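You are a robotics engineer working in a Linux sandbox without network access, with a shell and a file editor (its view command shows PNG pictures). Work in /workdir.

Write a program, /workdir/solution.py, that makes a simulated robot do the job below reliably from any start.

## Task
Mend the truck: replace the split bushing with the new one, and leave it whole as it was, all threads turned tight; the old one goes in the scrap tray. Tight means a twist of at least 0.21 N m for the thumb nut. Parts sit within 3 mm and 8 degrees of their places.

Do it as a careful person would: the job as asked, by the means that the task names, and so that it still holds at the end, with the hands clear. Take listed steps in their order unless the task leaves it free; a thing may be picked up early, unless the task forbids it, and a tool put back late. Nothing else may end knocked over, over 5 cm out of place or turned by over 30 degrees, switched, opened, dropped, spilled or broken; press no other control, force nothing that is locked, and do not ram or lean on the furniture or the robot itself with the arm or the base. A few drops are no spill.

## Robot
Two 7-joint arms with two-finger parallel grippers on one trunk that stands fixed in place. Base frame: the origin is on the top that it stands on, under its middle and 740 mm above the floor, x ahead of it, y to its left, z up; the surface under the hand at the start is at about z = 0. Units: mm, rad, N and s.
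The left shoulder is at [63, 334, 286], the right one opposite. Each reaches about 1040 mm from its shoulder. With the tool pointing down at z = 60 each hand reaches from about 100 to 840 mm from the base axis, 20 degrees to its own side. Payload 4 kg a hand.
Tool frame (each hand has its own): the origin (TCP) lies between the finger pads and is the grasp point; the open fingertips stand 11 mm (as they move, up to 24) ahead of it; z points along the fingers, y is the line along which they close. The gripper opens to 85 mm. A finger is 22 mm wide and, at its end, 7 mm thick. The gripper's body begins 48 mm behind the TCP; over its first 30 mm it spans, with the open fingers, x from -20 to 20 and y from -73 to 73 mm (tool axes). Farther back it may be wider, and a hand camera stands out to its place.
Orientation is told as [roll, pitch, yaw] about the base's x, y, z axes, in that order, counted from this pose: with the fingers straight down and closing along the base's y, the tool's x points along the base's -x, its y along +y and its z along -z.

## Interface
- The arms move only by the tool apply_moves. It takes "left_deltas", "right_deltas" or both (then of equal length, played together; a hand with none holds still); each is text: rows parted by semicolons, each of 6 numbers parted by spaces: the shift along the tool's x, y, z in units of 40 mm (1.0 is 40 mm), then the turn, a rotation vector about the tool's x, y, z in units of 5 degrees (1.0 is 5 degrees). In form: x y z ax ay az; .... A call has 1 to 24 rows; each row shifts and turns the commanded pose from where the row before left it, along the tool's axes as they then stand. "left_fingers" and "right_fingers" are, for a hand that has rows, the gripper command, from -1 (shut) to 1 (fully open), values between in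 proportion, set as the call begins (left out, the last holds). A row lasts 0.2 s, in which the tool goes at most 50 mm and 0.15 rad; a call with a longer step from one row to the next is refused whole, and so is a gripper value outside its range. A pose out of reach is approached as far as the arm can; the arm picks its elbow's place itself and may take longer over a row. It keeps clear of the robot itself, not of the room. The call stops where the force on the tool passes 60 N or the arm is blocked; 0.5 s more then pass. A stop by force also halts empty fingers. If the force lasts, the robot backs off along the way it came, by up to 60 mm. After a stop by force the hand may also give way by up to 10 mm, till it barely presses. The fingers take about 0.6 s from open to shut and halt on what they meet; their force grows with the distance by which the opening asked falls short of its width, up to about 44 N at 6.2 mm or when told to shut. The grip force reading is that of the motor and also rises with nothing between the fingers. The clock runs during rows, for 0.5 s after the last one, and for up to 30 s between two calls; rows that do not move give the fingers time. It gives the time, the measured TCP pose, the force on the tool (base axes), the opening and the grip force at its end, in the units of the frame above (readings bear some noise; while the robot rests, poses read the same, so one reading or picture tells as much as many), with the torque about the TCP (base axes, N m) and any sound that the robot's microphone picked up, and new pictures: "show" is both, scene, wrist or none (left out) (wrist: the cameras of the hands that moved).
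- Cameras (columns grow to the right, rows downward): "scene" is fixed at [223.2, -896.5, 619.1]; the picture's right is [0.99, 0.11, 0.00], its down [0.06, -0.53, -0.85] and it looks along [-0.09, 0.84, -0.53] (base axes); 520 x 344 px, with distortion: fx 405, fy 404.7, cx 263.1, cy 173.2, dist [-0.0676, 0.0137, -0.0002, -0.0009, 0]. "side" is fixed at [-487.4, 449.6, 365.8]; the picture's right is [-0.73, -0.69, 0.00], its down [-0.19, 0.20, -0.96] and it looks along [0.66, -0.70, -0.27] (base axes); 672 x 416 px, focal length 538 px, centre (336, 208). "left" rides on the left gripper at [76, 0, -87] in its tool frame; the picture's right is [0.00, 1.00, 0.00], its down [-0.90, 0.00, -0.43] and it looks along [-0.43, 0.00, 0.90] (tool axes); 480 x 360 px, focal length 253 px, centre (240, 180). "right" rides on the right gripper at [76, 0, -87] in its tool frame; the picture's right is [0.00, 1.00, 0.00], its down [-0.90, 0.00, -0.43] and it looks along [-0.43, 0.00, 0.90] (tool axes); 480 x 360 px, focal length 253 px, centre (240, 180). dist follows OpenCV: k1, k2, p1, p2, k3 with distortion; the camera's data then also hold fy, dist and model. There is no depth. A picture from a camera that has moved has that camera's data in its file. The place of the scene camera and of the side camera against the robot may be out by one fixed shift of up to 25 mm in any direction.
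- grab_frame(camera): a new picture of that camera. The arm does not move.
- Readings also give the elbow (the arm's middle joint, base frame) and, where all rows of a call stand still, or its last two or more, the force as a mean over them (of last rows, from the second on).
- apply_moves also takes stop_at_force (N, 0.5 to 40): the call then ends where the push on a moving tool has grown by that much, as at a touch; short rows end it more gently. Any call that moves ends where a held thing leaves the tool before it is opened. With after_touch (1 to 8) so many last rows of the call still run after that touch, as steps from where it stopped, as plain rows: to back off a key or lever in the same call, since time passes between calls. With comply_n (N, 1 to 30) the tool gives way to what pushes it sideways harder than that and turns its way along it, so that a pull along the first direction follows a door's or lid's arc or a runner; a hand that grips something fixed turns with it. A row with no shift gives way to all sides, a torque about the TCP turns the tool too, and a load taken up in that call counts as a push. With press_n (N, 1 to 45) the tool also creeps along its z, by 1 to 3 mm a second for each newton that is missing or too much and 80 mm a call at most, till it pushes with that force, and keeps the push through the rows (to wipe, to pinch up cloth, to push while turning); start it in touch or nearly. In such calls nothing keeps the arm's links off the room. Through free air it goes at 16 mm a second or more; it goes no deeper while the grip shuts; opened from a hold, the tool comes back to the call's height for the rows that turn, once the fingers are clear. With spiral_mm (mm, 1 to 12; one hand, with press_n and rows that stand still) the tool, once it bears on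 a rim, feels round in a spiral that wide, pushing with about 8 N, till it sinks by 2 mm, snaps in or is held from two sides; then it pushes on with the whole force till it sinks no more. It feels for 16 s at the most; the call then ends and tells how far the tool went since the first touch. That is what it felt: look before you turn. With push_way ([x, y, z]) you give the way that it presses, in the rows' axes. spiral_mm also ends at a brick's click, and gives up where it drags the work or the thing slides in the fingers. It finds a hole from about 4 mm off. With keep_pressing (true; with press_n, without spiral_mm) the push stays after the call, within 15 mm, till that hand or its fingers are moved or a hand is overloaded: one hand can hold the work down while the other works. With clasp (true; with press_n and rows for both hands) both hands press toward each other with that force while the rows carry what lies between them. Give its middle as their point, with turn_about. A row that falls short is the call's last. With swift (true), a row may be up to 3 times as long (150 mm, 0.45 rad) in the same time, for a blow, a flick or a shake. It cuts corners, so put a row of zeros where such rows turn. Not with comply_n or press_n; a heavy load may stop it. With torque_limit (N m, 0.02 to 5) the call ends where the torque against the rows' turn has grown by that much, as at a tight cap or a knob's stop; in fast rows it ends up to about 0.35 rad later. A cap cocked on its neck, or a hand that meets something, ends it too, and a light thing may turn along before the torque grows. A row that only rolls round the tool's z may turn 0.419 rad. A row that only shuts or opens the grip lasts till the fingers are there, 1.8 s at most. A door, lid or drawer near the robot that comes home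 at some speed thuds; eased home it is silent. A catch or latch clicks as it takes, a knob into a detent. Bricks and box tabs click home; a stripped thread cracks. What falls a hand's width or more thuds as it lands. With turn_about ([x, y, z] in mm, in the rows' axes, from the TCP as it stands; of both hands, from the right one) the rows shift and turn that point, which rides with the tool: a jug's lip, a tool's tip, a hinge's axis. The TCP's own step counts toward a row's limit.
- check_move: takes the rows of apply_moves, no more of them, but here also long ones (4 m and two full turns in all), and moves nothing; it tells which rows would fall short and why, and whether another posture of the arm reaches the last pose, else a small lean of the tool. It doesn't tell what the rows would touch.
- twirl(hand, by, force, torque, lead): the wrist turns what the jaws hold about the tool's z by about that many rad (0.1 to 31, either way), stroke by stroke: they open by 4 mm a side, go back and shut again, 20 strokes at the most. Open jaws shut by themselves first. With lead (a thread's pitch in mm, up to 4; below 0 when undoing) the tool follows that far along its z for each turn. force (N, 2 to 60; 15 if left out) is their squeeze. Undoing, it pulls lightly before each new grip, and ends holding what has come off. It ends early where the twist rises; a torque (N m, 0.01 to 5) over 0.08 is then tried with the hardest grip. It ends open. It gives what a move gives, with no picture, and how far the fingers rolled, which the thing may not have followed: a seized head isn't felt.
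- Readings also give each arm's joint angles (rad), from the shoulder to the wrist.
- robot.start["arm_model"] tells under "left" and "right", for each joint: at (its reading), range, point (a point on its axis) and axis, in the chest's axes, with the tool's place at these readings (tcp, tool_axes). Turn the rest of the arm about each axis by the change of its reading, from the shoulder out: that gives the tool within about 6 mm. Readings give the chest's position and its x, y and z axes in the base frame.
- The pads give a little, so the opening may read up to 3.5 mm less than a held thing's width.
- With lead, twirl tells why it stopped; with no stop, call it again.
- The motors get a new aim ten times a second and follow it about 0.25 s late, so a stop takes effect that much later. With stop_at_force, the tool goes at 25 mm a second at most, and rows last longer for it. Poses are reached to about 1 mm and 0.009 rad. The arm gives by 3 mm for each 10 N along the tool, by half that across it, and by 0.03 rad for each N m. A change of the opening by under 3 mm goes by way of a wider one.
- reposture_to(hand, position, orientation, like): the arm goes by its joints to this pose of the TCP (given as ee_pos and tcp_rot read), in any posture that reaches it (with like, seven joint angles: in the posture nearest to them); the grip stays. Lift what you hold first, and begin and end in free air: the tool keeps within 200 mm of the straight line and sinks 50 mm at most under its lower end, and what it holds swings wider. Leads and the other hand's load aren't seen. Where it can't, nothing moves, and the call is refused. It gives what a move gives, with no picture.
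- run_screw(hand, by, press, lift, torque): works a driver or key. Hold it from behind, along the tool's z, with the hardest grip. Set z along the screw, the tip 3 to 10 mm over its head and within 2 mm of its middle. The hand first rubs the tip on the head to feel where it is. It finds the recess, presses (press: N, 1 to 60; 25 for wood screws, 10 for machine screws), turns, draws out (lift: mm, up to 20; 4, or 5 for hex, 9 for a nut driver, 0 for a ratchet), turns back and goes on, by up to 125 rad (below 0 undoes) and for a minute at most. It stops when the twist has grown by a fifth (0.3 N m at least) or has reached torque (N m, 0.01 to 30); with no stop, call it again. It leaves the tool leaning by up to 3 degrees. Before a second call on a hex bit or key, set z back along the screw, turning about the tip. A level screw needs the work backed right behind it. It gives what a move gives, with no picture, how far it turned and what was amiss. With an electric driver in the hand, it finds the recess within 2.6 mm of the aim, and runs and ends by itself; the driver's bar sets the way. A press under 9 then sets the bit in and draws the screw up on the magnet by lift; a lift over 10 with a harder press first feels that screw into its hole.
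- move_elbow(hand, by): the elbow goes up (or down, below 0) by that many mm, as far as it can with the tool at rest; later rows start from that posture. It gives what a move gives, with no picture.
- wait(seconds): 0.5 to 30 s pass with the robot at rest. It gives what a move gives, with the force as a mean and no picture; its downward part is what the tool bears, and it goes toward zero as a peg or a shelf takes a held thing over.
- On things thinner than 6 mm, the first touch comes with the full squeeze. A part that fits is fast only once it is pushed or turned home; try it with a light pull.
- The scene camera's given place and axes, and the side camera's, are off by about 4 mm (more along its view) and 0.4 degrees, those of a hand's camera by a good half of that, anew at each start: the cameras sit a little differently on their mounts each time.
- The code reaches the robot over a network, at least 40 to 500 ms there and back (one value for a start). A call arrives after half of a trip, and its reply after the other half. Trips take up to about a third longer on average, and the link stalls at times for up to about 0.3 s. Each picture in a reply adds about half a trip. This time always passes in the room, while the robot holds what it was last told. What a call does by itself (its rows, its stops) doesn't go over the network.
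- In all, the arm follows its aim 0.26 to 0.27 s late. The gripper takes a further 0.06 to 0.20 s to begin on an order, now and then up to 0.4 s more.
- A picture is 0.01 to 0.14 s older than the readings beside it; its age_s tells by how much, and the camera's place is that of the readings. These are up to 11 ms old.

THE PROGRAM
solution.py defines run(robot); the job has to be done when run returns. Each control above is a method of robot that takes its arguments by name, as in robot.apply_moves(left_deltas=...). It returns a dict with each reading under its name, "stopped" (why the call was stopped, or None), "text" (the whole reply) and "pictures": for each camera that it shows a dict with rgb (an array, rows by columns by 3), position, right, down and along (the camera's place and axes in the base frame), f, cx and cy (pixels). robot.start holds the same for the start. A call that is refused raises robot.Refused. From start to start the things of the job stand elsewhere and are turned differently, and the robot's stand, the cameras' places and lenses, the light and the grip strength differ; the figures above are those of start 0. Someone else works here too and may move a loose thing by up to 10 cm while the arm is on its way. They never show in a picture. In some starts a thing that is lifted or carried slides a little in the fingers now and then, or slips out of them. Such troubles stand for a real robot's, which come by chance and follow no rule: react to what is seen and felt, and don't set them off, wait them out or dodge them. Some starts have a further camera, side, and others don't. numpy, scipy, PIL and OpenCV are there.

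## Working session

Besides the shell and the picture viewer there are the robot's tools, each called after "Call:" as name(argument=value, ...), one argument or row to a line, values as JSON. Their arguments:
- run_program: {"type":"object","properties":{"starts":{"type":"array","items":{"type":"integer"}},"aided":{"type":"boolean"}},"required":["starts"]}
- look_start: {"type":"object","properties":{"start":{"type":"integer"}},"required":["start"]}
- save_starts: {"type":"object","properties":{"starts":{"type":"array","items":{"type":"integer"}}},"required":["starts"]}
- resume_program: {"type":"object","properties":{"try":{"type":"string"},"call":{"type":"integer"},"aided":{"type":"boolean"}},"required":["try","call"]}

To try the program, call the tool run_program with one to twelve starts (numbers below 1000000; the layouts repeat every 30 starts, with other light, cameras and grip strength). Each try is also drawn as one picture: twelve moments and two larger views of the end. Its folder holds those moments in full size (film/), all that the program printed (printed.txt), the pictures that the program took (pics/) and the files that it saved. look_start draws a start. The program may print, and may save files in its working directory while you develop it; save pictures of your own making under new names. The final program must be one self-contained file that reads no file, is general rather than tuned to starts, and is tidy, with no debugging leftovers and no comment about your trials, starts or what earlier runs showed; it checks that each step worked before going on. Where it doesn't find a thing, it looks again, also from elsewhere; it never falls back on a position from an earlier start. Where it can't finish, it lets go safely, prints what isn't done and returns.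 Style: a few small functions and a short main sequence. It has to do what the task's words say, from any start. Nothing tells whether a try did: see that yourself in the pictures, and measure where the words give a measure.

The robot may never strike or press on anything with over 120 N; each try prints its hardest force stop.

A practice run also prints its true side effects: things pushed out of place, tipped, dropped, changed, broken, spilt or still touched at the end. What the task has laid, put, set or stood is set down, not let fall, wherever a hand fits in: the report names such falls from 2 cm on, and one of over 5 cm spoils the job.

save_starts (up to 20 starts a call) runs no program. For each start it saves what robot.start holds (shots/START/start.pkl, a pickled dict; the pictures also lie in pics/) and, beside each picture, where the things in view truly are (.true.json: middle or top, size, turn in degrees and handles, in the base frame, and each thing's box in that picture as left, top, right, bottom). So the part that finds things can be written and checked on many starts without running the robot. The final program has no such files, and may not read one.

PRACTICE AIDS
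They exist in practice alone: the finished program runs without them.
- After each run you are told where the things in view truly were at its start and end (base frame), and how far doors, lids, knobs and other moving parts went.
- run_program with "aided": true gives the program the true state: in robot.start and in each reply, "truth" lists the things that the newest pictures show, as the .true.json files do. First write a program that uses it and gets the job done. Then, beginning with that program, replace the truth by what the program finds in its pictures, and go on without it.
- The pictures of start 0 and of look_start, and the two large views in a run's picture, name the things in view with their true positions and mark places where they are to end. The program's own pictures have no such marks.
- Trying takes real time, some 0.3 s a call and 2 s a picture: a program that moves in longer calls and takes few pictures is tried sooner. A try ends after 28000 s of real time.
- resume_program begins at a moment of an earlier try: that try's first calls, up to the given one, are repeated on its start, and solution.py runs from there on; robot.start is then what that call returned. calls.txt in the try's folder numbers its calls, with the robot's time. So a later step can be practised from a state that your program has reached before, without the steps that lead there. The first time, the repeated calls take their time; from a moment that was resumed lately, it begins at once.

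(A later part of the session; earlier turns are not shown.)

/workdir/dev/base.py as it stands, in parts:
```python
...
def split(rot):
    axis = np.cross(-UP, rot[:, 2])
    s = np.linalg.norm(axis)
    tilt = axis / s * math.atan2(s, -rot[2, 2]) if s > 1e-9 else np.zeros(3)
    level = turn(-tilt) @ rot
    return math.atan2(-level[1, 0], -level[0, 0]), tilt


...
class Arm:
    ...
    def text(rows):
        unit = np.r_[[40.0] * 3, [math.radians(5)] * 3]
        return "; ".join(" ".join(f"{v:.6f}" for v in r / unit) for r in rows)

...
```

```bash
cd /workdir && sed -n 760,900p solution.py; echo ......; awk 'NR>=1135 && NR<=1195' solution.py
```

```text
    def lying(self):
        """How to set it down: upright or, if it has tumbled, so that it settles a quarter turn nearer to that."""
        return self.tilted((90 * self.tumbles - 68) * DEG) if self.tumbles else self.rests[0]

    @property
    def level(self):
        return (self.pose @ inv(self.rests[self.tumbles]))[2, 3]

    @property
    def perched(self):
        """Whether it lies askew or up on the truck."""
        return self.level > 25 or abs(self.pose[2, 2] - self.rests[self.tumbles][2, 2]) > (0.005, 0.1)[self.tumbles % 2]

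    @staticmethod
    def clear(tool, distance):
        return shifted(tool, distance * UP)

    def flat_guesses(self, view, levels, near=None):
        """Where it may lie flat: by its shape alone near a place, else also by its colour all over the view."""
        mask, middle, half = getattr(view, self.colours[0]), view.centre, 300
        if near is not None:
            mask, middle, half = np.ones(mask.shape), view.project(near), 30
        faces = zip(self.radii, self.rests[::2] if self.sided else self.rests[:1])
        return [frame(place - self.height * UP) @ rest for radius, rest in faces for level in levels for place in
                ring_faces(view, mask, frame(view.onto_level(middle, level + self.height)[0]), radius, half, 0.47)]

    def side_guesses(self, view, levels):
        places = [np.r_[box[0], level] for colour in self.colours for level in levels
                  for box in blobs(view, getattr(view, colour), level + self.width / 2, 200, 1500)]
        return [frame(place, turn(UP * yaw)) @ self.rests[1] for yaw in self.turns[:12 if self.sided else 6]
                for place in places if self.height > 10 and norm((place - view.pose[:3, 3])[:2]) < 250]

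    def refit(self, views, guess, tilt=0.0, reaches=NEAR):
        """The fit from a guess that lies flat or on its side; it may tilt from that by about so much."""
        if abs(guess[2, 2]) > 0.7:
            return fit(views, self.shape, guess, (5, 5, 12, tilt, tilt, 0), reaches=reaches)[:2]
        x_down = spun(guess, math.atan2(-guess[2, 1], -guess[2, 0]))
        return fit(views, self.shape, x_down, (4, 6, 6, 0.3, tilt, 0), reaches=reaches)[:2]

    def candidates(self, view, doubt, levels):
        """Fits in one view, in rounds: where it last was, flat anywhere, and on its side if it may have fallen."""
        def fits(guesses, reaches=NEAR):
            return [(*self.refit([view], guess, 0, reaches), view) for guess in guesses if doubt(guess) < 0.3]

        if self.pose is not None:
            yield fits(self.flat_guesses(view, levels, carry(self.pose, self.height / 2 * UP)))
        yield fits(self.flat_guesses(view, levels))
        if self.handled:
            on_side = fits(self.side_guesses(view, levels[::4]), (7,) + NEAR)
            yield [(pose, support - 0.08, view) for pose, support, _ in on_side]

    def findings(self, views, doubt):
        if len(views) > 1:
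            rounds = [results for view in views for results in self.candidates(view, doubt, self.levels)]
            return self.cross_checked(sum(rounds, []), views)
        found = []
        if views and self.pose is not None and (self.perched or self.tumbles):
            return [(*fit(views, self.shape, self.pose, (2, 2, 2, 0.03, 0.03, 0))[:2], views[0])]
        for results in self.candidates(views[0], doubt, self.levels[:2]) if views else []:
            found += results
            if any(support - doubt(pose) > 0.78 for pose, support, _ in found):
                break
        return found

    def jointly(self, views, guess, tilt, reaches):
        """The fit to all views at once, rated by the two that show it best."""
        pose = self.refit(views, guess, tilt, reaches)[0]
        supports = sorted(fit([view], self.shape, pose, STILL, reaches=(1.5,))[1] for view in views)
        return pose, np.mean(supports[-2:]) - 0.2 * tilt, min(views, key=lambda view: norm((view.pose - pose)[:3, 3]))

    def cross_checked(self, found, views):
        """Fits at the places on which most views agree: either way up, also askew, and from a little aside."""
        middles = np.array([carry(pose, self.height / 2 * UP) for pose, _, _ in found]).reshape(-1, 3)
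        near = norm((middles[:, None] - middles) * (1, 1, 0.5), axis=2) < 7
        votes = sum(np.max(near * [support * (seer is view) for _, support, seer in found], axis=1, initial=0)
                    for view in views)
        distinct = []
        for i in np.argsort(-votes - [support for _, support, _ in found]):
            if not any(near[i, j] and abs(found[i][0][:3, 2] @ found[j][0][:3, 2]) > 0.9 for j in distinct):
                distinct.append(i)
        results = [self.jointly(views, found[i][0] @ side, tilt, FAR[2:])
                   for i in distinct[:10] for side in self.rests[:3 if self.sided else 1:2] for tilt in (0.0, 0.25)]
        best = sorted(results, key=lambda result: -result[1])[:3]
        return results + [self.jointly(views, shifted(pose, sign * shift), 0.25, NEAR)
                          for pose, _, _ in best for shift in np.diag([2, 2, 4]) for sign in (-1, 1)]

    def bring_to(self, level):
        """Corrects the pose along the line of sight, so that it rests on this level."""
        line = self.pose[:3, 3] + self.height * self.pose[:3, 2] - self.eye
        self.pose = shifted(self.pose, line / line[2] * (level - self.level))

    def grip(self, lean, lift=None):
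        """The tool's pose with the fingertips just above what the part rests on, and well down over its rim."""
        lift, slope = lift or self.lift, abs(math.tan(lean)) + 1e-9
        aside = max(11 * math.cos(lean) - (self.height - 3 - lift) / slope, 0)
        return backed(frame((-math.copysign(aside, lean), 0, lift + 11 * abs(math.sin(lean))), attitude(0, lean)), TIPS)

    def grips(self):
        """As for the hanger; a tumbled ring is held so that the hand can tip it over."""
        turns = spins(np.arange(24) * 15 * DEG)
        if self.tumbles == 1:
            turns = turns[:1] + [frame(self.height * UP, turn(X * math.pi))] * (not self.sided)
        if self.tumbles:
            return [(lean, turns, inv(spin @ self.grip(lean, 2)) @ self.rests[self.tumbles])
                    for lean, spin in zip(np.array([-8, -22, -40, 32, 45]) * DEG, spins([math.pi] * 3 + [0] * 2))]
        leans = np.array([0, 5, -5, 10, -10, 20, -20, 30, -30, 45]) * DEG
        return [(lean, turns, inv(self.grip(lean))) for lean in leans]

    def in_hand(self, view, expected):
        """Its pose in the fingers, or None if it has slid there."""
        top = expected @ frame(self.height * UP)
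        faces = ring_faces(view, np.ones(view.table.shape), top, self.radii[0], 65, 0.3)
        if not faces or norm(faces[0] - top[:3, 3]) > 3.2:
            return None
        guess = shifted(expected, faces[0] - top[:3, 3])
        return fit([view], self.shape, guess, (1, 0.5, 0.3, 0, 0.02, 0), reaches=NEAR[2:])[0]


class Nut(Ring):
    """A knurled head on a narrow collar."""

    def body(self):
        return [rim(14.9 * UP, UP, self.radii[0]), rim(5.2 * UP, -UP, 14.3), barrel(6 * UP, 14 * UP, self.width / 2),
                underneath(rim(0.3 * UP, -UP, self.radii[1]))]


class Workshop:
    """The two arms, what they have seen, and the ways of moving among the things."""

    def __init__(self, robot):
        self.robot, self.bench = robot, Bench()
        self.arms = [Arm(robot, "left"), Arm(robot, "right")]
        self.arm, self.helper = self.arms
        self.truck, self.tray, self.hanger = Truck(), Tray(), Hanger()
        along_axle = dict(pin_turns=(0, math.pi), pin_lean=11 * DEG)
        self.nut = Nut("thumb nut", "dull black", 79, 16, 29.4, (14.1, 9.0), sided=True, lift=7, pin_lean=0)
        self.washer = Ring("thick washer", "steel", 73, 6, 26.7, (13.4, 12.0), lift=0.5, **along_axle)
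        self.cone = Ring("cone bushing", "red", 61, 12, 24.3, (10.55, 12.2), sided=True, **along_axle)
        self.old = Ring("split bushing", "brown", 40, 15, 24.6, (12.55, 12.1))
        self.new = Ring("new bushing", "orange", 40, 15, 24.6, (12.55, 12.1))
        self.nut.stop = THREAD_TOP
......
            least = room[self.bench.cells(places[:, None] + part.footprint @ turn(UP * yaw).T)].min(1)
            costs = drawbacks + np.maximum(part.room + 30 - least, 0)
            options += [(cost, place, yaw) for cost, place in zip(costs[least > part.room], places[least > part.room])]
        options.sort(key=lambda option: option[0])
        spots = ((cost, frame(place, turn(UP * yaw))) for cost, place, yaw in options)
        finals = ((cost, spot @ part.lying @ inv(held)) for cost, spot in spots if self.handy(arm, part, held, spot))
        choice = self.choose(arm, ((cost, shifted(final, 35 * UP), final) for cost, final in finals), part)
        if choice is None:
            raise Trouble(f"there is no room for the {part.name}")
        return choice


class Mechanic(Workshop):
    """The steps of the job."""

    def grips(self, arm, part):
        """Options for gripping the part, each with its pose in the hand and whether it fits the kingpin so."""
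        depth, on_pin = self.clash(arm, 0, part), self.on_pin(part)
        ready = arm is self.arm and (on_pin or not (part.tumbles or part.perched))
        for lean, turns, held in part.grips():
            at_pin = [self.seat(part) @ spin @ inv(held) for spin in spins(part.pin_turns)]
            costs = [0.5 * depth(pose) for pose in at_pin if ready and abs(lean) <= part.pin_lean and arm.reaches(pose)]
            for spin in spins(part.pin_turns) * bool(costs) if on_pin else turns:
                final = part.pose @ spin @ inv(held)
                cost = 5 * (lean < 0) + min(costs, default=100) + 2 * norm(yaw_and_tilt(final[:3, :3])[1]) / DEG
                yield cost, part.clear(final, 60), final, held, bool(costs)

    def hover_over(self, arm, part):
        """Brings the open hand over the part as it lies now; gives the grip and the rest of its option, or None."""
        for _ in range(5):
            self.make_way_for(arm)
            choice = self.choose(arm, self.grips(arm, part), part)
            if choice is None:
                return None
            hover, grip, *rest = choice
            self.tried.append(grip)
            self.travel(arm, hover)
            arm.fingers(part.opening)
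            if self.on_pin(part) and part is not self.hanger:
                return grip, *rest
            before = part.pose
            if not self.sight(part, [arm.look()]):
                self.search(part)
            elif alike(before, part.pose, 18, 12 * DEG):
                return part.pose @ inv(before) @ grip, *rest
        self.in_vain.append(part.pose)
        raise Trouble(f"the {part.name} does not stay where it was seen")

    def sound(self, arm, ring, grip):
        """Touches what the ring rests on with the open fingertips, and corrects the grip by that."""
        before, ground = ring.pose, grip[2, 3] - carry(grip, [(-11, 0, 22.4), (11, 0, 22.4)])[:, 2].min()
        arm.go(ring.clear(grip, 34), 15)
        arm.slide(ground - 4 - arm.aim[2, 3], 4, 4)
        if arm.position[2] - ground > max(ring.level, 0) + 5:
            arm.release(ring)
            raise Trouble(f"something beside the {ring.name} is in the fingers' way")
        ring.bring_to(arm.position[2] - ground)
        return ring.pose @ inv(before) @ grip

    def pick(self, arm, part, grip, held):
        """Goes down from above the part, grips it and lifts it clear."""
```

Call:
run_program(
  starts=[167,168,169,170,171,172,173,174,175,176,177,178],
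)

```text
start 167: the program ran to its end; ended at 838 s after 499 calls; force stops 0; side effects: none; picture: runs/039_start167/film.png
truly, at the start (base frame, mm): new bushing middle [437.0, -526.0, 8.0], turned -138.0 degrees; wheel hanger middle [293.0, -344.0, 67.0], turned -45.0 degrees; cone bushing middle [276.0, -361.0, 67.0], turned -45.0 degrees; thick washer middle [276.0, -361.0, 76.0], turned -45.0 degrees; thumb nut middle [276.0, -361.0, 87.0], turned -45.0 degrees; split bushing middle [276.0, -361.0, 48.0], turned -45.0 degrees; truck scrap top [28.0, -141.0, 4.0], turned -45.0 degrees; leaflet middle [512.0, -123.0, 133.0], turned -29.0 degrees; peg board middle [537.0, -594.0, 11.0], turned -45.0 degrees
truly, at the end (base frame, mm): new bushing middle [276.0, -360.0, 47.0], turned 118.0 degrees; wheel hanger middle [293.0, -343.0, 67.0], turned -46.0 degrees; cone bushing middle [275.0, -360.0, 67.0], turned -42.0 degrees; thick washer middle [275.0, -361.0, 76.0], turned 77.0 degrees; thumb nut middle [276.0, -361.0, 87.0], turned 103.0 degrees; split bushing middle [28.0, -139.0, 12.0], turned 90.0 degrees; truck scrap top [28.0, -142.0, 4.0], turned -45.0 degrees; leaflet middle [512.0, -123.0, 133.0], turned -29.0 degrees; sun stick middle [262.0, 106.0, 9.0], turned -134.0 degrees; scrap tray middle [28.0, -142.0, 14.0], turned -45.0 degrees; peg board middle [537.0, -594.0, 11.0], turned -45.0 degrees
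Trying again: the thick washer has slipped out of the fingers.
Trying again: the thick washer has slipped out of the fingers.

start 168: the program ran to its end; ended at 877 s after 437 calls; force stops 0; side effects: none; picture: runs/039_start168/film.png
truly, at the start (base frame, mm): new bushing middle [434.0, -452.0, 8.0], turned -147.0 degrees; wheel hanger middle [293.0, -344.0, 67.0], turned -45.0 degrees; cone bushing middle [276.0, -361.0, 67.0], turned -45.0 degrees; thick washer middle [276.0, -361.0, 76.0], turned -45.0 degrees; thumb nut middle [276.0, -361.0, 87.0], turned -45.0 degrees; split bushing middle [276.0, -361.0, 48.0], turned -45.0 degrees; truck scrap top [28.0, -141.0, 4.0], turned -45.0 degrees; leaflet middle [464.0, -140.0, 133.0], turned -36.0 degrees; peg board middle [537.0, -594.0, 11.0], turned -45.0 degrees
truly, at the end (base frame, mm): new bushing middle [276.0, -360.0, 47.0], turned 78.0 degrees; wheel hanger middle [293.0, -343.0, 67.0], turned -46.0 degrees; cone bushing middle [275.0, -361.0, 67.0], turned -136.0 degrees; thick washer middle [275.0, -361.0, 76.0], turned -135.0 degrees; thumb nut middle [276.0, -361.0, 87.0], turned -56.0 degrees; split bushing middle [26.0, -140.0, 12.0], turned 90.0 degrees; truck scrap top [28.0, -142.0, 4.0], turned -45.0 degrees; leaflet middle [464.0, -140.0, 133.0], turned -36.0 degrees; sun stick middle [262.0, 106.0, 9.0], turned -134.0 degrees; scrap tray middle [28.0, -142.0, 14.0], turned -45.0 degrees; peg board middle [537.0, -594.0, 11.0], turned -45.0 degrees

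start 169: the program ran to its end; ended at 983 s after 475 calls; force stops 0; side effects: none; picture: runs/039_start169/film.png
truly, at the start (base frame, mm): new bushing middle [407.0, -621.0, 18.0], turned -113.0 degrees; wheel hanger middle [293.0, -344.0, 67.0], turned -45.0 degrees; cone bushing middle [276.0, -361.0, 67.0], turned -45.0 degrees; thick washer middle [276.0, -361.0, 76.0], turned -45.0 degrees; thumb nut middle [276.0, -361.0, 87.0], turned -45.0 degrees; split bushing middle [276.0, -361.0, 48.0], turned -45.0 degrees; truck scrap top [28.0, -141.0, 4.0], turned -45.0 degrees; leaflet middle [578.0, -190.0, 133.0], turned -60.0 degrees; peg board middle [407.0, -631.0, 11.0], turned -51.0 degrees
truly, at the end (base frame, mm): new bushing middle [276.0, -361.0, 47.0], turned -97.0 degrees; wheel hanger middle [293.0, -343.0, 67.0], turned -46.0 degrees; cone bushing middle [276.0, -361.0, 67.0], turned -176.0 degrees; thick washer middle [275.0, -361.0, 76.0], turned -2.0 degrees; thumb nut middle [276.0, -361.0, 87.0], turned -135.0 degrees; split bushing middle [27.0, -140.0, 12.0], turned 91.0 degrees; truck scrap top [28.0, -142.0, 4.0], turned -45.0 degrees; leaflet middle [578.0, -190.0, 133.0], turned -60.0 degrees; peg board middle [407.0, -631.0, 11.0], turned -51.0 degrees; sun stick middle [262.0, 106.0, 9.0], turned -134.0 degrees; scrap tray middle [28.0, -142.0, 14.0], turned -45.0 degrees
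Trying again: the fingers have missed the cone bushing.

start 170: the program ran to its end; ended at 752 s after 383 calls; force stops 0; side effects: none; picture: runs/039_start170/film.png
truly, at the start (base frame, mm): new bushing middle [263.0, -175.0, 8.0], turned -157.0 degrees; wheel hanger middle [164.0, -150.0, 67.0], turned -90.0 degrees; cone bushing middle [140.0, -150.0, 67.0], turned -90.0 degrees; thick washer middle [140.0, -150.0, 76.0], turned -90.0 degrees; thumb nut middle [140.0, -150.0, 87.0], turned -90.0 degrees; truck scrap top [120.0, 180.0, 4.0], turned -90.0 degrees; leaflet middle [445.0, -265.0, 133.0], turned -90.0 degrees; sun stick middle [460.0, 190.0, 9.0], turned -179.0 degrees; peg board middle [160.0, -500.0, 11.0], turned -90.0 degrees
truly, at the end (base frame, mm): wheel hanger middle [165.0, -150.0, 67.0], turned -90.0 degrees; cone bushing middle [140.0, -150.0, 67.0], turned 91.0 degrees; thick washer middle [139.0, -150.0, 76.0], turned -132.0 degrees; thumb nut middle [140.0, -150.0, 87.0], turned 145.0 degrees; split bushing middle [120.0, 181.0, 12.0], turned 39.0 degrees; truck scrap top [120.0, 180.0, 4.0], turned -90.0 degrees; leaflet middle [445.0, -265.0, 133.0], turned -90.0 degrees; scrap tray middle [120.0, 180.0, 14.0], turned -90.0 degrees; peg board middle [160.0, -500.0, 11.0], turned -90.0 degrees

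start 171: the program ran to its end; ended at 677 s after 394 calls; force stops 0; side effects: none; picture: runs/039_start171/film.png
truly, at the start (base frame, mm): new bushing middle [190.0, -355.0, 8.0], turned 15.0 degrees; wheel hanger middle [164.0, -150.0, 67.0], turned -90.0 degrees; cone bushing middle [140.0, -150.0, 67.0], turned -90.0 degrees; thick washer middle [140.0, -150.0, 76.0], turned -90.0 degrees; thumb nut middle [140.0, -150.0, 87.0], turned -90.0 degrees; split bushing middle [140.0, -150.0, 48.0], turned -90.0 degrees; truck scrap top [120.0, 180.0, 4.0], turned -90.0 degrees; leaflet middle [466.0, -223.0, 133.0], turned -78.0 degrees; peg board middle [160.0, -500.0, 11.0], turned -90.0 degrees; sun stick middle [460.0, 190.0, 9.0], turned -179.0 degrees
truly, at the end (base frame, mm): new bushing middle [140.0, -150.0, 47.0], turned 0.0 degrees; wheel hanger middle [165.0, -150.0, 67.0], turned -90.0 degrees; cone bushing middle [140.0, -150.0, 67.0], turned -76.0 degrees; thick washer middle [139.0, -150.0, 76.0], turned -74.0 degrees; thumb nut middle [140.0, -150.0, 87.0], turned 129.0 degrees; split bushing middle [119.0, 188.0, 12.0], turned 34.0 degrees; truck scrap top [120.0, 180.0, 4.0], turned -90.0 degrees; leaflet middle [466.0, -223.0, 133.0], turned -78.0 degrees; scrap tray middle [120.0, 180.0, 14.0], turned -90.0 degrees; peg board middle [160.0, -500.0, 11.0], turned -90.0 degrees

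start 172: the program ran to its end; ended at 729 s after 385 calls; force stops 0; side effects: none; picture: runs/039_start172/film.png
truly, at the start (base frame, mm): new bushing middle [211.0, -436.0, 18.0], turned 8.0 degrees; wheel hanger middle [164.0, -150.0, 67.0], turned -90.0 degrees; cone bushing middle [140.0, -150.0, 67.0], turned -90.0 degrees; thick washer middle [140.0, -150.0, 76.0], turned -90.0 degrees; thumb nut middle [140.0, -150.0, 87.0], turned -90.0 degrees; truck scrap top [120.0, 180.0, 4.0], turned -90.0 degrees; leaflet middle [489.0, -159.0, 133.0], turned -93.0 degrees; peg board middle [196.0, -502.0, 11.0], turned -99.0 degrees; sun stick middle [460.0, 190.0, 9.0], turned -179.0 degrees
truly, at the end (base frame, mm): new bushing middle [140.0, -149.0, 47.0], turned -7.0 degrees; wheel hanger middle [165.0, -150.0, 67.0], turned -90.0 degrees; cone bushing middle [140.0, -150.0, 67.0], turned 136.0 degrees; thick washer middle [140.0, -150.0, 76.0], turned -89.0 degrees; thumb nut middle [140.0, -150.0, 87.0], turned 126.0 degrees; split bushing middle [123.0, 173.0, 12.0], turned 39.0 degrees; truck scrap top [120.0, 180.0, 4.0], turned -90.0 degrees; leaflet middle [489.0, -159.0, 133.0], turned -93.0 degrees; scrap tray middle [120.0, 180.0, 14.0], turned -90.0 degrees; peg board middle [196.0, -502.0, 11.0], turned -99.0 degrees

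start 173: the program ran to its end; ended at 701 s after 417 calls; force stops 0; side effects: none; picture: runs/039_start173/film.png
truly, at the start (base frame, mm): new bushing middle [379.0, -547.0, 8.0], turned -90.0 degrees; wheel hanger middle [363.0, -414.0, 67.0], turned -45.0 degrees; cone bushing middle [346.0, -431.0, 67.0], turned -45.0 degrees; thick washer middle [346.0, -431.0, 76.0], turned -45.0 degrees; thumb nut middle [346.0, -431.0, 87.0], turned -45.0 degrees; split bushing middle [346.0, -431.0, 48.0], turned -45.0 degrees; truck scrap top [99.0, -212.0, 4.0], turned -45.0 degrees; leaflet middle [600.0, -295.0, 133.0], turned -33.0 degrees; sun stick middle [332.0, 35.0, 9.0], turned -134.0 degrees; peg board middle [608.0, -665.0, 11.0], turned -45.0 degrees
truly, at the end (base frame, mm): new bushing middle [347.0, -431.0, 47.0], turned -90.0 degrees; wheel hanger middle [364.0, -414.0, 67.0], turned -46.0 degrees; cone bushing middle [346.0, -432.0, 67.0], turned -44.0 degrees; thick washer middle [346.0, -431.0, 76.0], turned 78.0 degrees; thumb nut middle [346.0, -431.0, 87.0], turned -153.0 degrees; split bushing middle [97.0, -212.0, 12.0], turned 77.0 degrees; truck scrap top [99.0, -212.0, 4.0], turned -45.0 degrees; leaflet middle [600.0, -295.0, 133.0], turned -33.0 degrees; sun stick middle [332.0, 35.0, 9.0], turned -134.0 degrees; scrap tray middle [99.0, -212.0, 14.0], turned -45.0 degrees; peg board middle [608.0, -665.0, 11.0], turned -45.0 degrees

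start 174: the program ran to its end; ended at 891 s after 440 calls; force stops 0; side effects: none; picture: runs/039_start174/film.png
truly, at the start (base frame, mm): new bushing middle [356.0, -525.0, 8.0], turned -68.0 degrees; wheel hanger middle [293.0, -344.0, 67.0], turned -45.0 degrees; cone bushing middle [276.0, -361.0, 67.0], turned -45.0 degrees; thick washer middle [276.0, -361.0, 76.0], turned -45.0 degrees; thumb nut middle [276.0, -361.0, 87.0], turned -45.0 degrees; split bushing middle [276.0, -361.0, 48.0], turned -45.0 degrees; truck scrap top [28.0, -141.0, 4.0], turned -45.0 degrees; leaflet middle [555.0, -175.0, 133.0], turned -36.0 degrees; peg board middle [537.0, -594.0, 11.0], turned -45.0 degrees; sun stick middle [262.0, 106.0, 9.0], turned -134.0 degrees
truly, at the end (base frame, mm): new bushing middle [276.0, -361.0, 47.0], turned -143.0 degrees; wheel hanger middle [293.0, -343.0, 67.0], turned -46.0 degrees; cone bushing middle [275.0, -361.0, 67.0], turned 127.0 degrees; thick washer middle [275.0, -361.0, 76.0], turned 0.0 degrees; thumb nut middle [276.0, -361.0, 87.0], turned -108.0 degrees; split bushing middle [28.0, -140.0, 12.0], turned 90.0 degrees; truck scrap top [28.0, -142.0, 4.0], turned -45.0 degrees; sun stick middle [262.0, 106.0, 9.0], turned -134.0 degrees; leaflet middle [555.0, -175.0, 133.0], turned -36.0 degrees; scrap tray middle [28.0, -142.0, 14.0], turned -45.0 degrees; peg board middle [537.0, -594.0, 11.0], turned -45.0 degrees
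Trying again: the cone bushing has slipped out of the fingers.

start 175: the program ran to its end; ended at 753 s after 426 calls; force stops 0; side effects: none; picture: runs/039_start175/film.png
truly, at the start (base frame, mm): new bushing middle [435.0, -553.0, 8.0], turned -26.0 degrees; wheel hanger middle [328.0, -379.0, 67.0], turned -45.0 degrees; cone bushing middle [311.0, -396.0, 67.0], turned -45.0 degrees; thick washer middle [311.0, -396.0, 76.0], turned -45.0 degrees; thumb nut middle [311.0, -396.0, 87.0], turned -45.0 degrees; split bushing middle [311.0, -396.0, 48.0], turned -45.0 degrees; leaflet middle [510.0, -138.0, 133.0], turned -54.0 degrees; sun stick middle [297.0, 71.0, 9.0], turned -134.0 degrees; peg board middle [573.0, -629.0, 11.0], turned -45.0 degrees
truly, at the end (base frame, mm): new bushing middle [311.0, -396.0, 47.0], turned -41.0 degrees; wheel hanger middle [329.0, -378.0, 67.0], turned -46.0 degrees; cone bushing middle [311.0, -396.0, 67.0], turned 166.0 degrees; thick washer middle [311.0, -396.0, 76.0], turned -44.0 degrees; thumb nut middle [311.0, -396.0, 87.0], turned -109.0 degrees; split bushing middle [67.0, -181.0, 12.0], turned -180.0 degrees; truck scrap top [64.0, -177.0, 4.0], turned -45.0 degrees; leaflet middle [510.0, -138.0, 133.0], turned -54.0 degrees; sun stick middle [297.0, 71.0, 9.0], turned -134.0 degrees; scrap tray middle [64.0, -177.0, 14.0], turned -45.0 degrees; peg board middle [573.0, -629.0, 11.0], turned -45.0 degrees

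start 176: the program ran to its end; ended at 737 s after 434 calls; force stops 0; side effects: none; picture: runs/039_start176/film.png
truly, at the start (base frame, mm): new bushing middle [490.0, -725.0, 8.0], turned -26.0 degrees; wheel hanger middle [328.0, -379.0, 67.0], turned -45.0 degrees; cone bushing middle [311.0, -396.0, 67.0], turned -45.0 degrees; thick washer middle [311.0, -396.0, 76.0], turned -45.0 degrees; thumb nut middle [311.0, -396.0, 87.0], turned -45.0 degrees; split bushing middle [311.0, -396.0, 48.0], turned -45.0 degrees; truck scrap top [64.0, -177.0, 4.0], turned -45.0 degrees; leaflet middle [529.0, -225.0, 133.0], turned -61.0 degrees; peg board middle [573.0, -629.0, 11.0], turned -45.0 degrees; sun stick middle [297.0, 71.0, 9.0], turned -134.0 degrees
truly, at the end (base frame, mm): new bushing middle [311.0, -396.0, 47.0], turned -70.0 degrees; wheel hanger middle [328.0, -378.0, 67.0], turned -46.0 degrees; cone bushing middle [311.0, -396.0, 67.0], turned -16.0 degrees; thick washer middle [311.0, -396.0, 76.0], turned 30.0 degrees; thumb nut middle [311.0, -396.0, 87.0], turned -118.0 degrees; split bushing middle [60.0, -181.0, 12.0], turned 92.0 degrees; truck scrap top [64.0, -177.0, 4.0], turned -45.0 degrees; leaflet middle [529.0, -225.0, 133.0], turned -61.0 degrees; sun stick middle [297.0, 71.0, 9.0], turned -134.0 degrees; scrap tray middle [64.0, -177.0, 14.0], turned -45.0 degrees; peg board middle [573.0, -629.0, 11.0], turned -45.0 degrees

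start 177: the program ran to its end; ended at 721 s after 423 calls; force stops 0; side effects: none; picture: runs/039_start177/film.png
truly, at the start (base frame, mm): new bushing middle [460.0, -322.0, 8.0], turned -157.0 degrees; wheel hanger middle [293.0, -344.0, 67.0], turned -45.0 degrees; cone bushing middle [276.0, -361.0, 67.0], turned -45.0 degrees; thick washer middle [276.0, -361.0, 76.0], turned -45.0 degrees; thumb nut middle [276.0, -361.0, 87.0], turned -45.0 degrees; split bushing middle [276.0, -361.0, 48.0], turned -45.0 degrees; truck scrap top [28.0, -141.0, 4.0], turned -45.0 degrees; leaflet middle [489.0, -108.0, 133.0], turned -40.0 degrees; peg board middle [537.0, -594.0, 11.0], turned -45.0 degrees; sun stick middle [262.0, 106.0, 9.0], turned -134.0 degrees
truly, at the end (base frame, mm): new bushing middle [276.0, -360.0, 47.0], turned 84.0 degrees; wheel hanger middle [293.0, -343.0, 67.0], turned -45.0 degrees; cone bushing middle [275.0, -361.0, 67.0], turned -15.0 degrees; thick washer middle [275.0, -361.0, 76.0], turned -28.0 degrees; thumb nut middle [276.0, -361.0, 87.0], turned -109.0 degrees; split bushing middle [28.0, -141.0, 12.0], turned 91.0 degrees; truck scrap top [28.0, -142.0, 4.0], turned -45.0 degrees; leaflet middle [489.0, -108.0, 133.0], turned -40.0 degrees; sun stick middle [262.0, 106.0, 9.0], turned -134.0 degrees; scrap tray middle [28.0, -142.0, 14.0], turned -45.0 degrees; peg board middle [537.0, -594.0, 11.0], turned -45.0 degrees

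start 178: the program ran to its end; ended at 726 s after 389 calls; force stops 0; side effects: none; picture: runs/039_start178/film.png
truly, at the start (base frame, mm): new bushing middle [26.0, -144.0, 8.0], turned 157.0 degrees; wheel hanger middle [164.0, -150.0, 67.0], turned -90.0 degrees; cone bushing middle [140.0, -150.0, 67.0], turned -90.0 degrees; thick washer middle [140.0, -150.0, 76.0], turned -90.0 degrees; thumb nut middle [140.0, -150.0, 87.0], turned -90.0 degrees; split bushing middle [140.0, -150.0, 48.0], turned -90.0 degrees; truck scrap top [120.0, 180.0, 4.0], turned -90.0 degrees; leaflet middle [500.0, -224.0, 133.0], turned -103.0 degrees; sun stick middle [460.0, 190.0, 9.0], turned -179.0 degrees
truly, at the end (base frame, mm): new bushing middle [140.0, -150.0, 47.0], turned 173.0 degrees; wheel hanger middle [165.0, -150.0, 67.0], turned -90.0 degrees; cone bushing middle [140.0, -150.0, 67.0], turned -60.0 degrees; thick washer middle [140.0, -150.0, 76.0], turned 106.0 degrees; thumb nut middle [140.0, -150.0, 87.0], turned 85.0 degrees; split bushing middle [122.0, 179.0, 12.0], turned 61.0 degrees; truck scrap top [120.0, 180.0, 4.0], turned -90.0 degrees; leaflet middle [500.0, -224.0, 133.0], turned -103.0 degrees; scrap tray middle [120.0, 180.0, 14.0], turned -90.0 degrees; peg board middle [160.0, -500.0, 11.0], turned -90.0 degrees
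```

```bash
cd /workdir && python3 - <<'EOF'
from PIL import Image, ImageDraw
import glob
fs=sorted(glob.glob('runs/039_start170/pics/*_left.png'))
fs=fs[-16:-4]
im=Image.new('RGB',(1600,900))
for i,f in enumerate(fs):
    t=Image.open(f).convert('RGB').resize((400,300),Image.LANCZOS); ImageDraw.Draw(t).text((4,4),f.split('/')[-1],fill='yellow')
    im.paste(t,((i%4)*400,(i//4)*300))
im.save('viz/mid170.png')
EOF
cat runs/03[789]_*/printed.txt | sort | uniq -c; echo; grep -l "Trying again" runs/03[789]_*/printed.txt | wc -l; grep -l "slipped out" runs/03[789]_*/printed.txt | wc -l; for d in runs/03[789]_*; do cmp -s $d/solution.py solution.py || echo differs $d; done; for d in runs/03[789]_*; do grep -c twirl $d/calls.txt; done | sort | uniq -c
```

```text
      1 Trying again: something beside the new bushing is in the fingers' way.
      1 Trying again: the cone bushing does not go down the kingpin.
      2 Trying again: the cone bushing has slipped out of the fingers.
      2 Trying again: the fingers have missed the cone bushing.
      1 Trying again: the fingers have missed the new bushing.
      5 Trying again: the thick washer has slipped out of the fingers.
      2 Trying again: the thumb nut has slid in the fingers.
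      1 Trying again: the thumb nut has slipped out of the fingers.
      1 Trying again: the wheel hanger does not come free.

12
5
     36 1
```

View /workdir/viz/mid170.png

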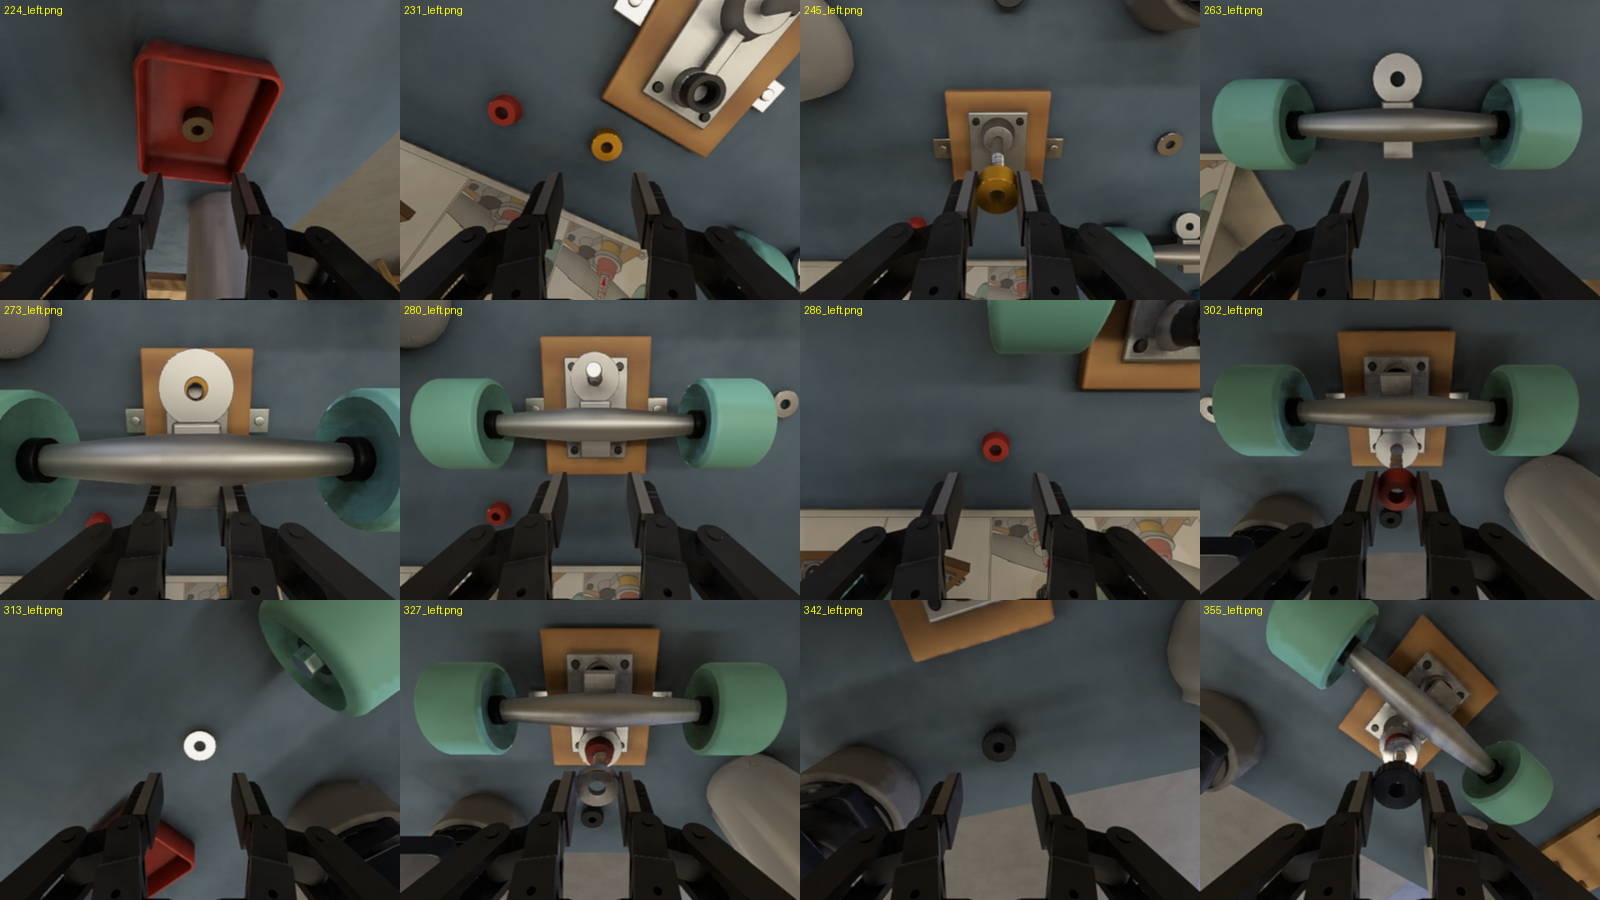

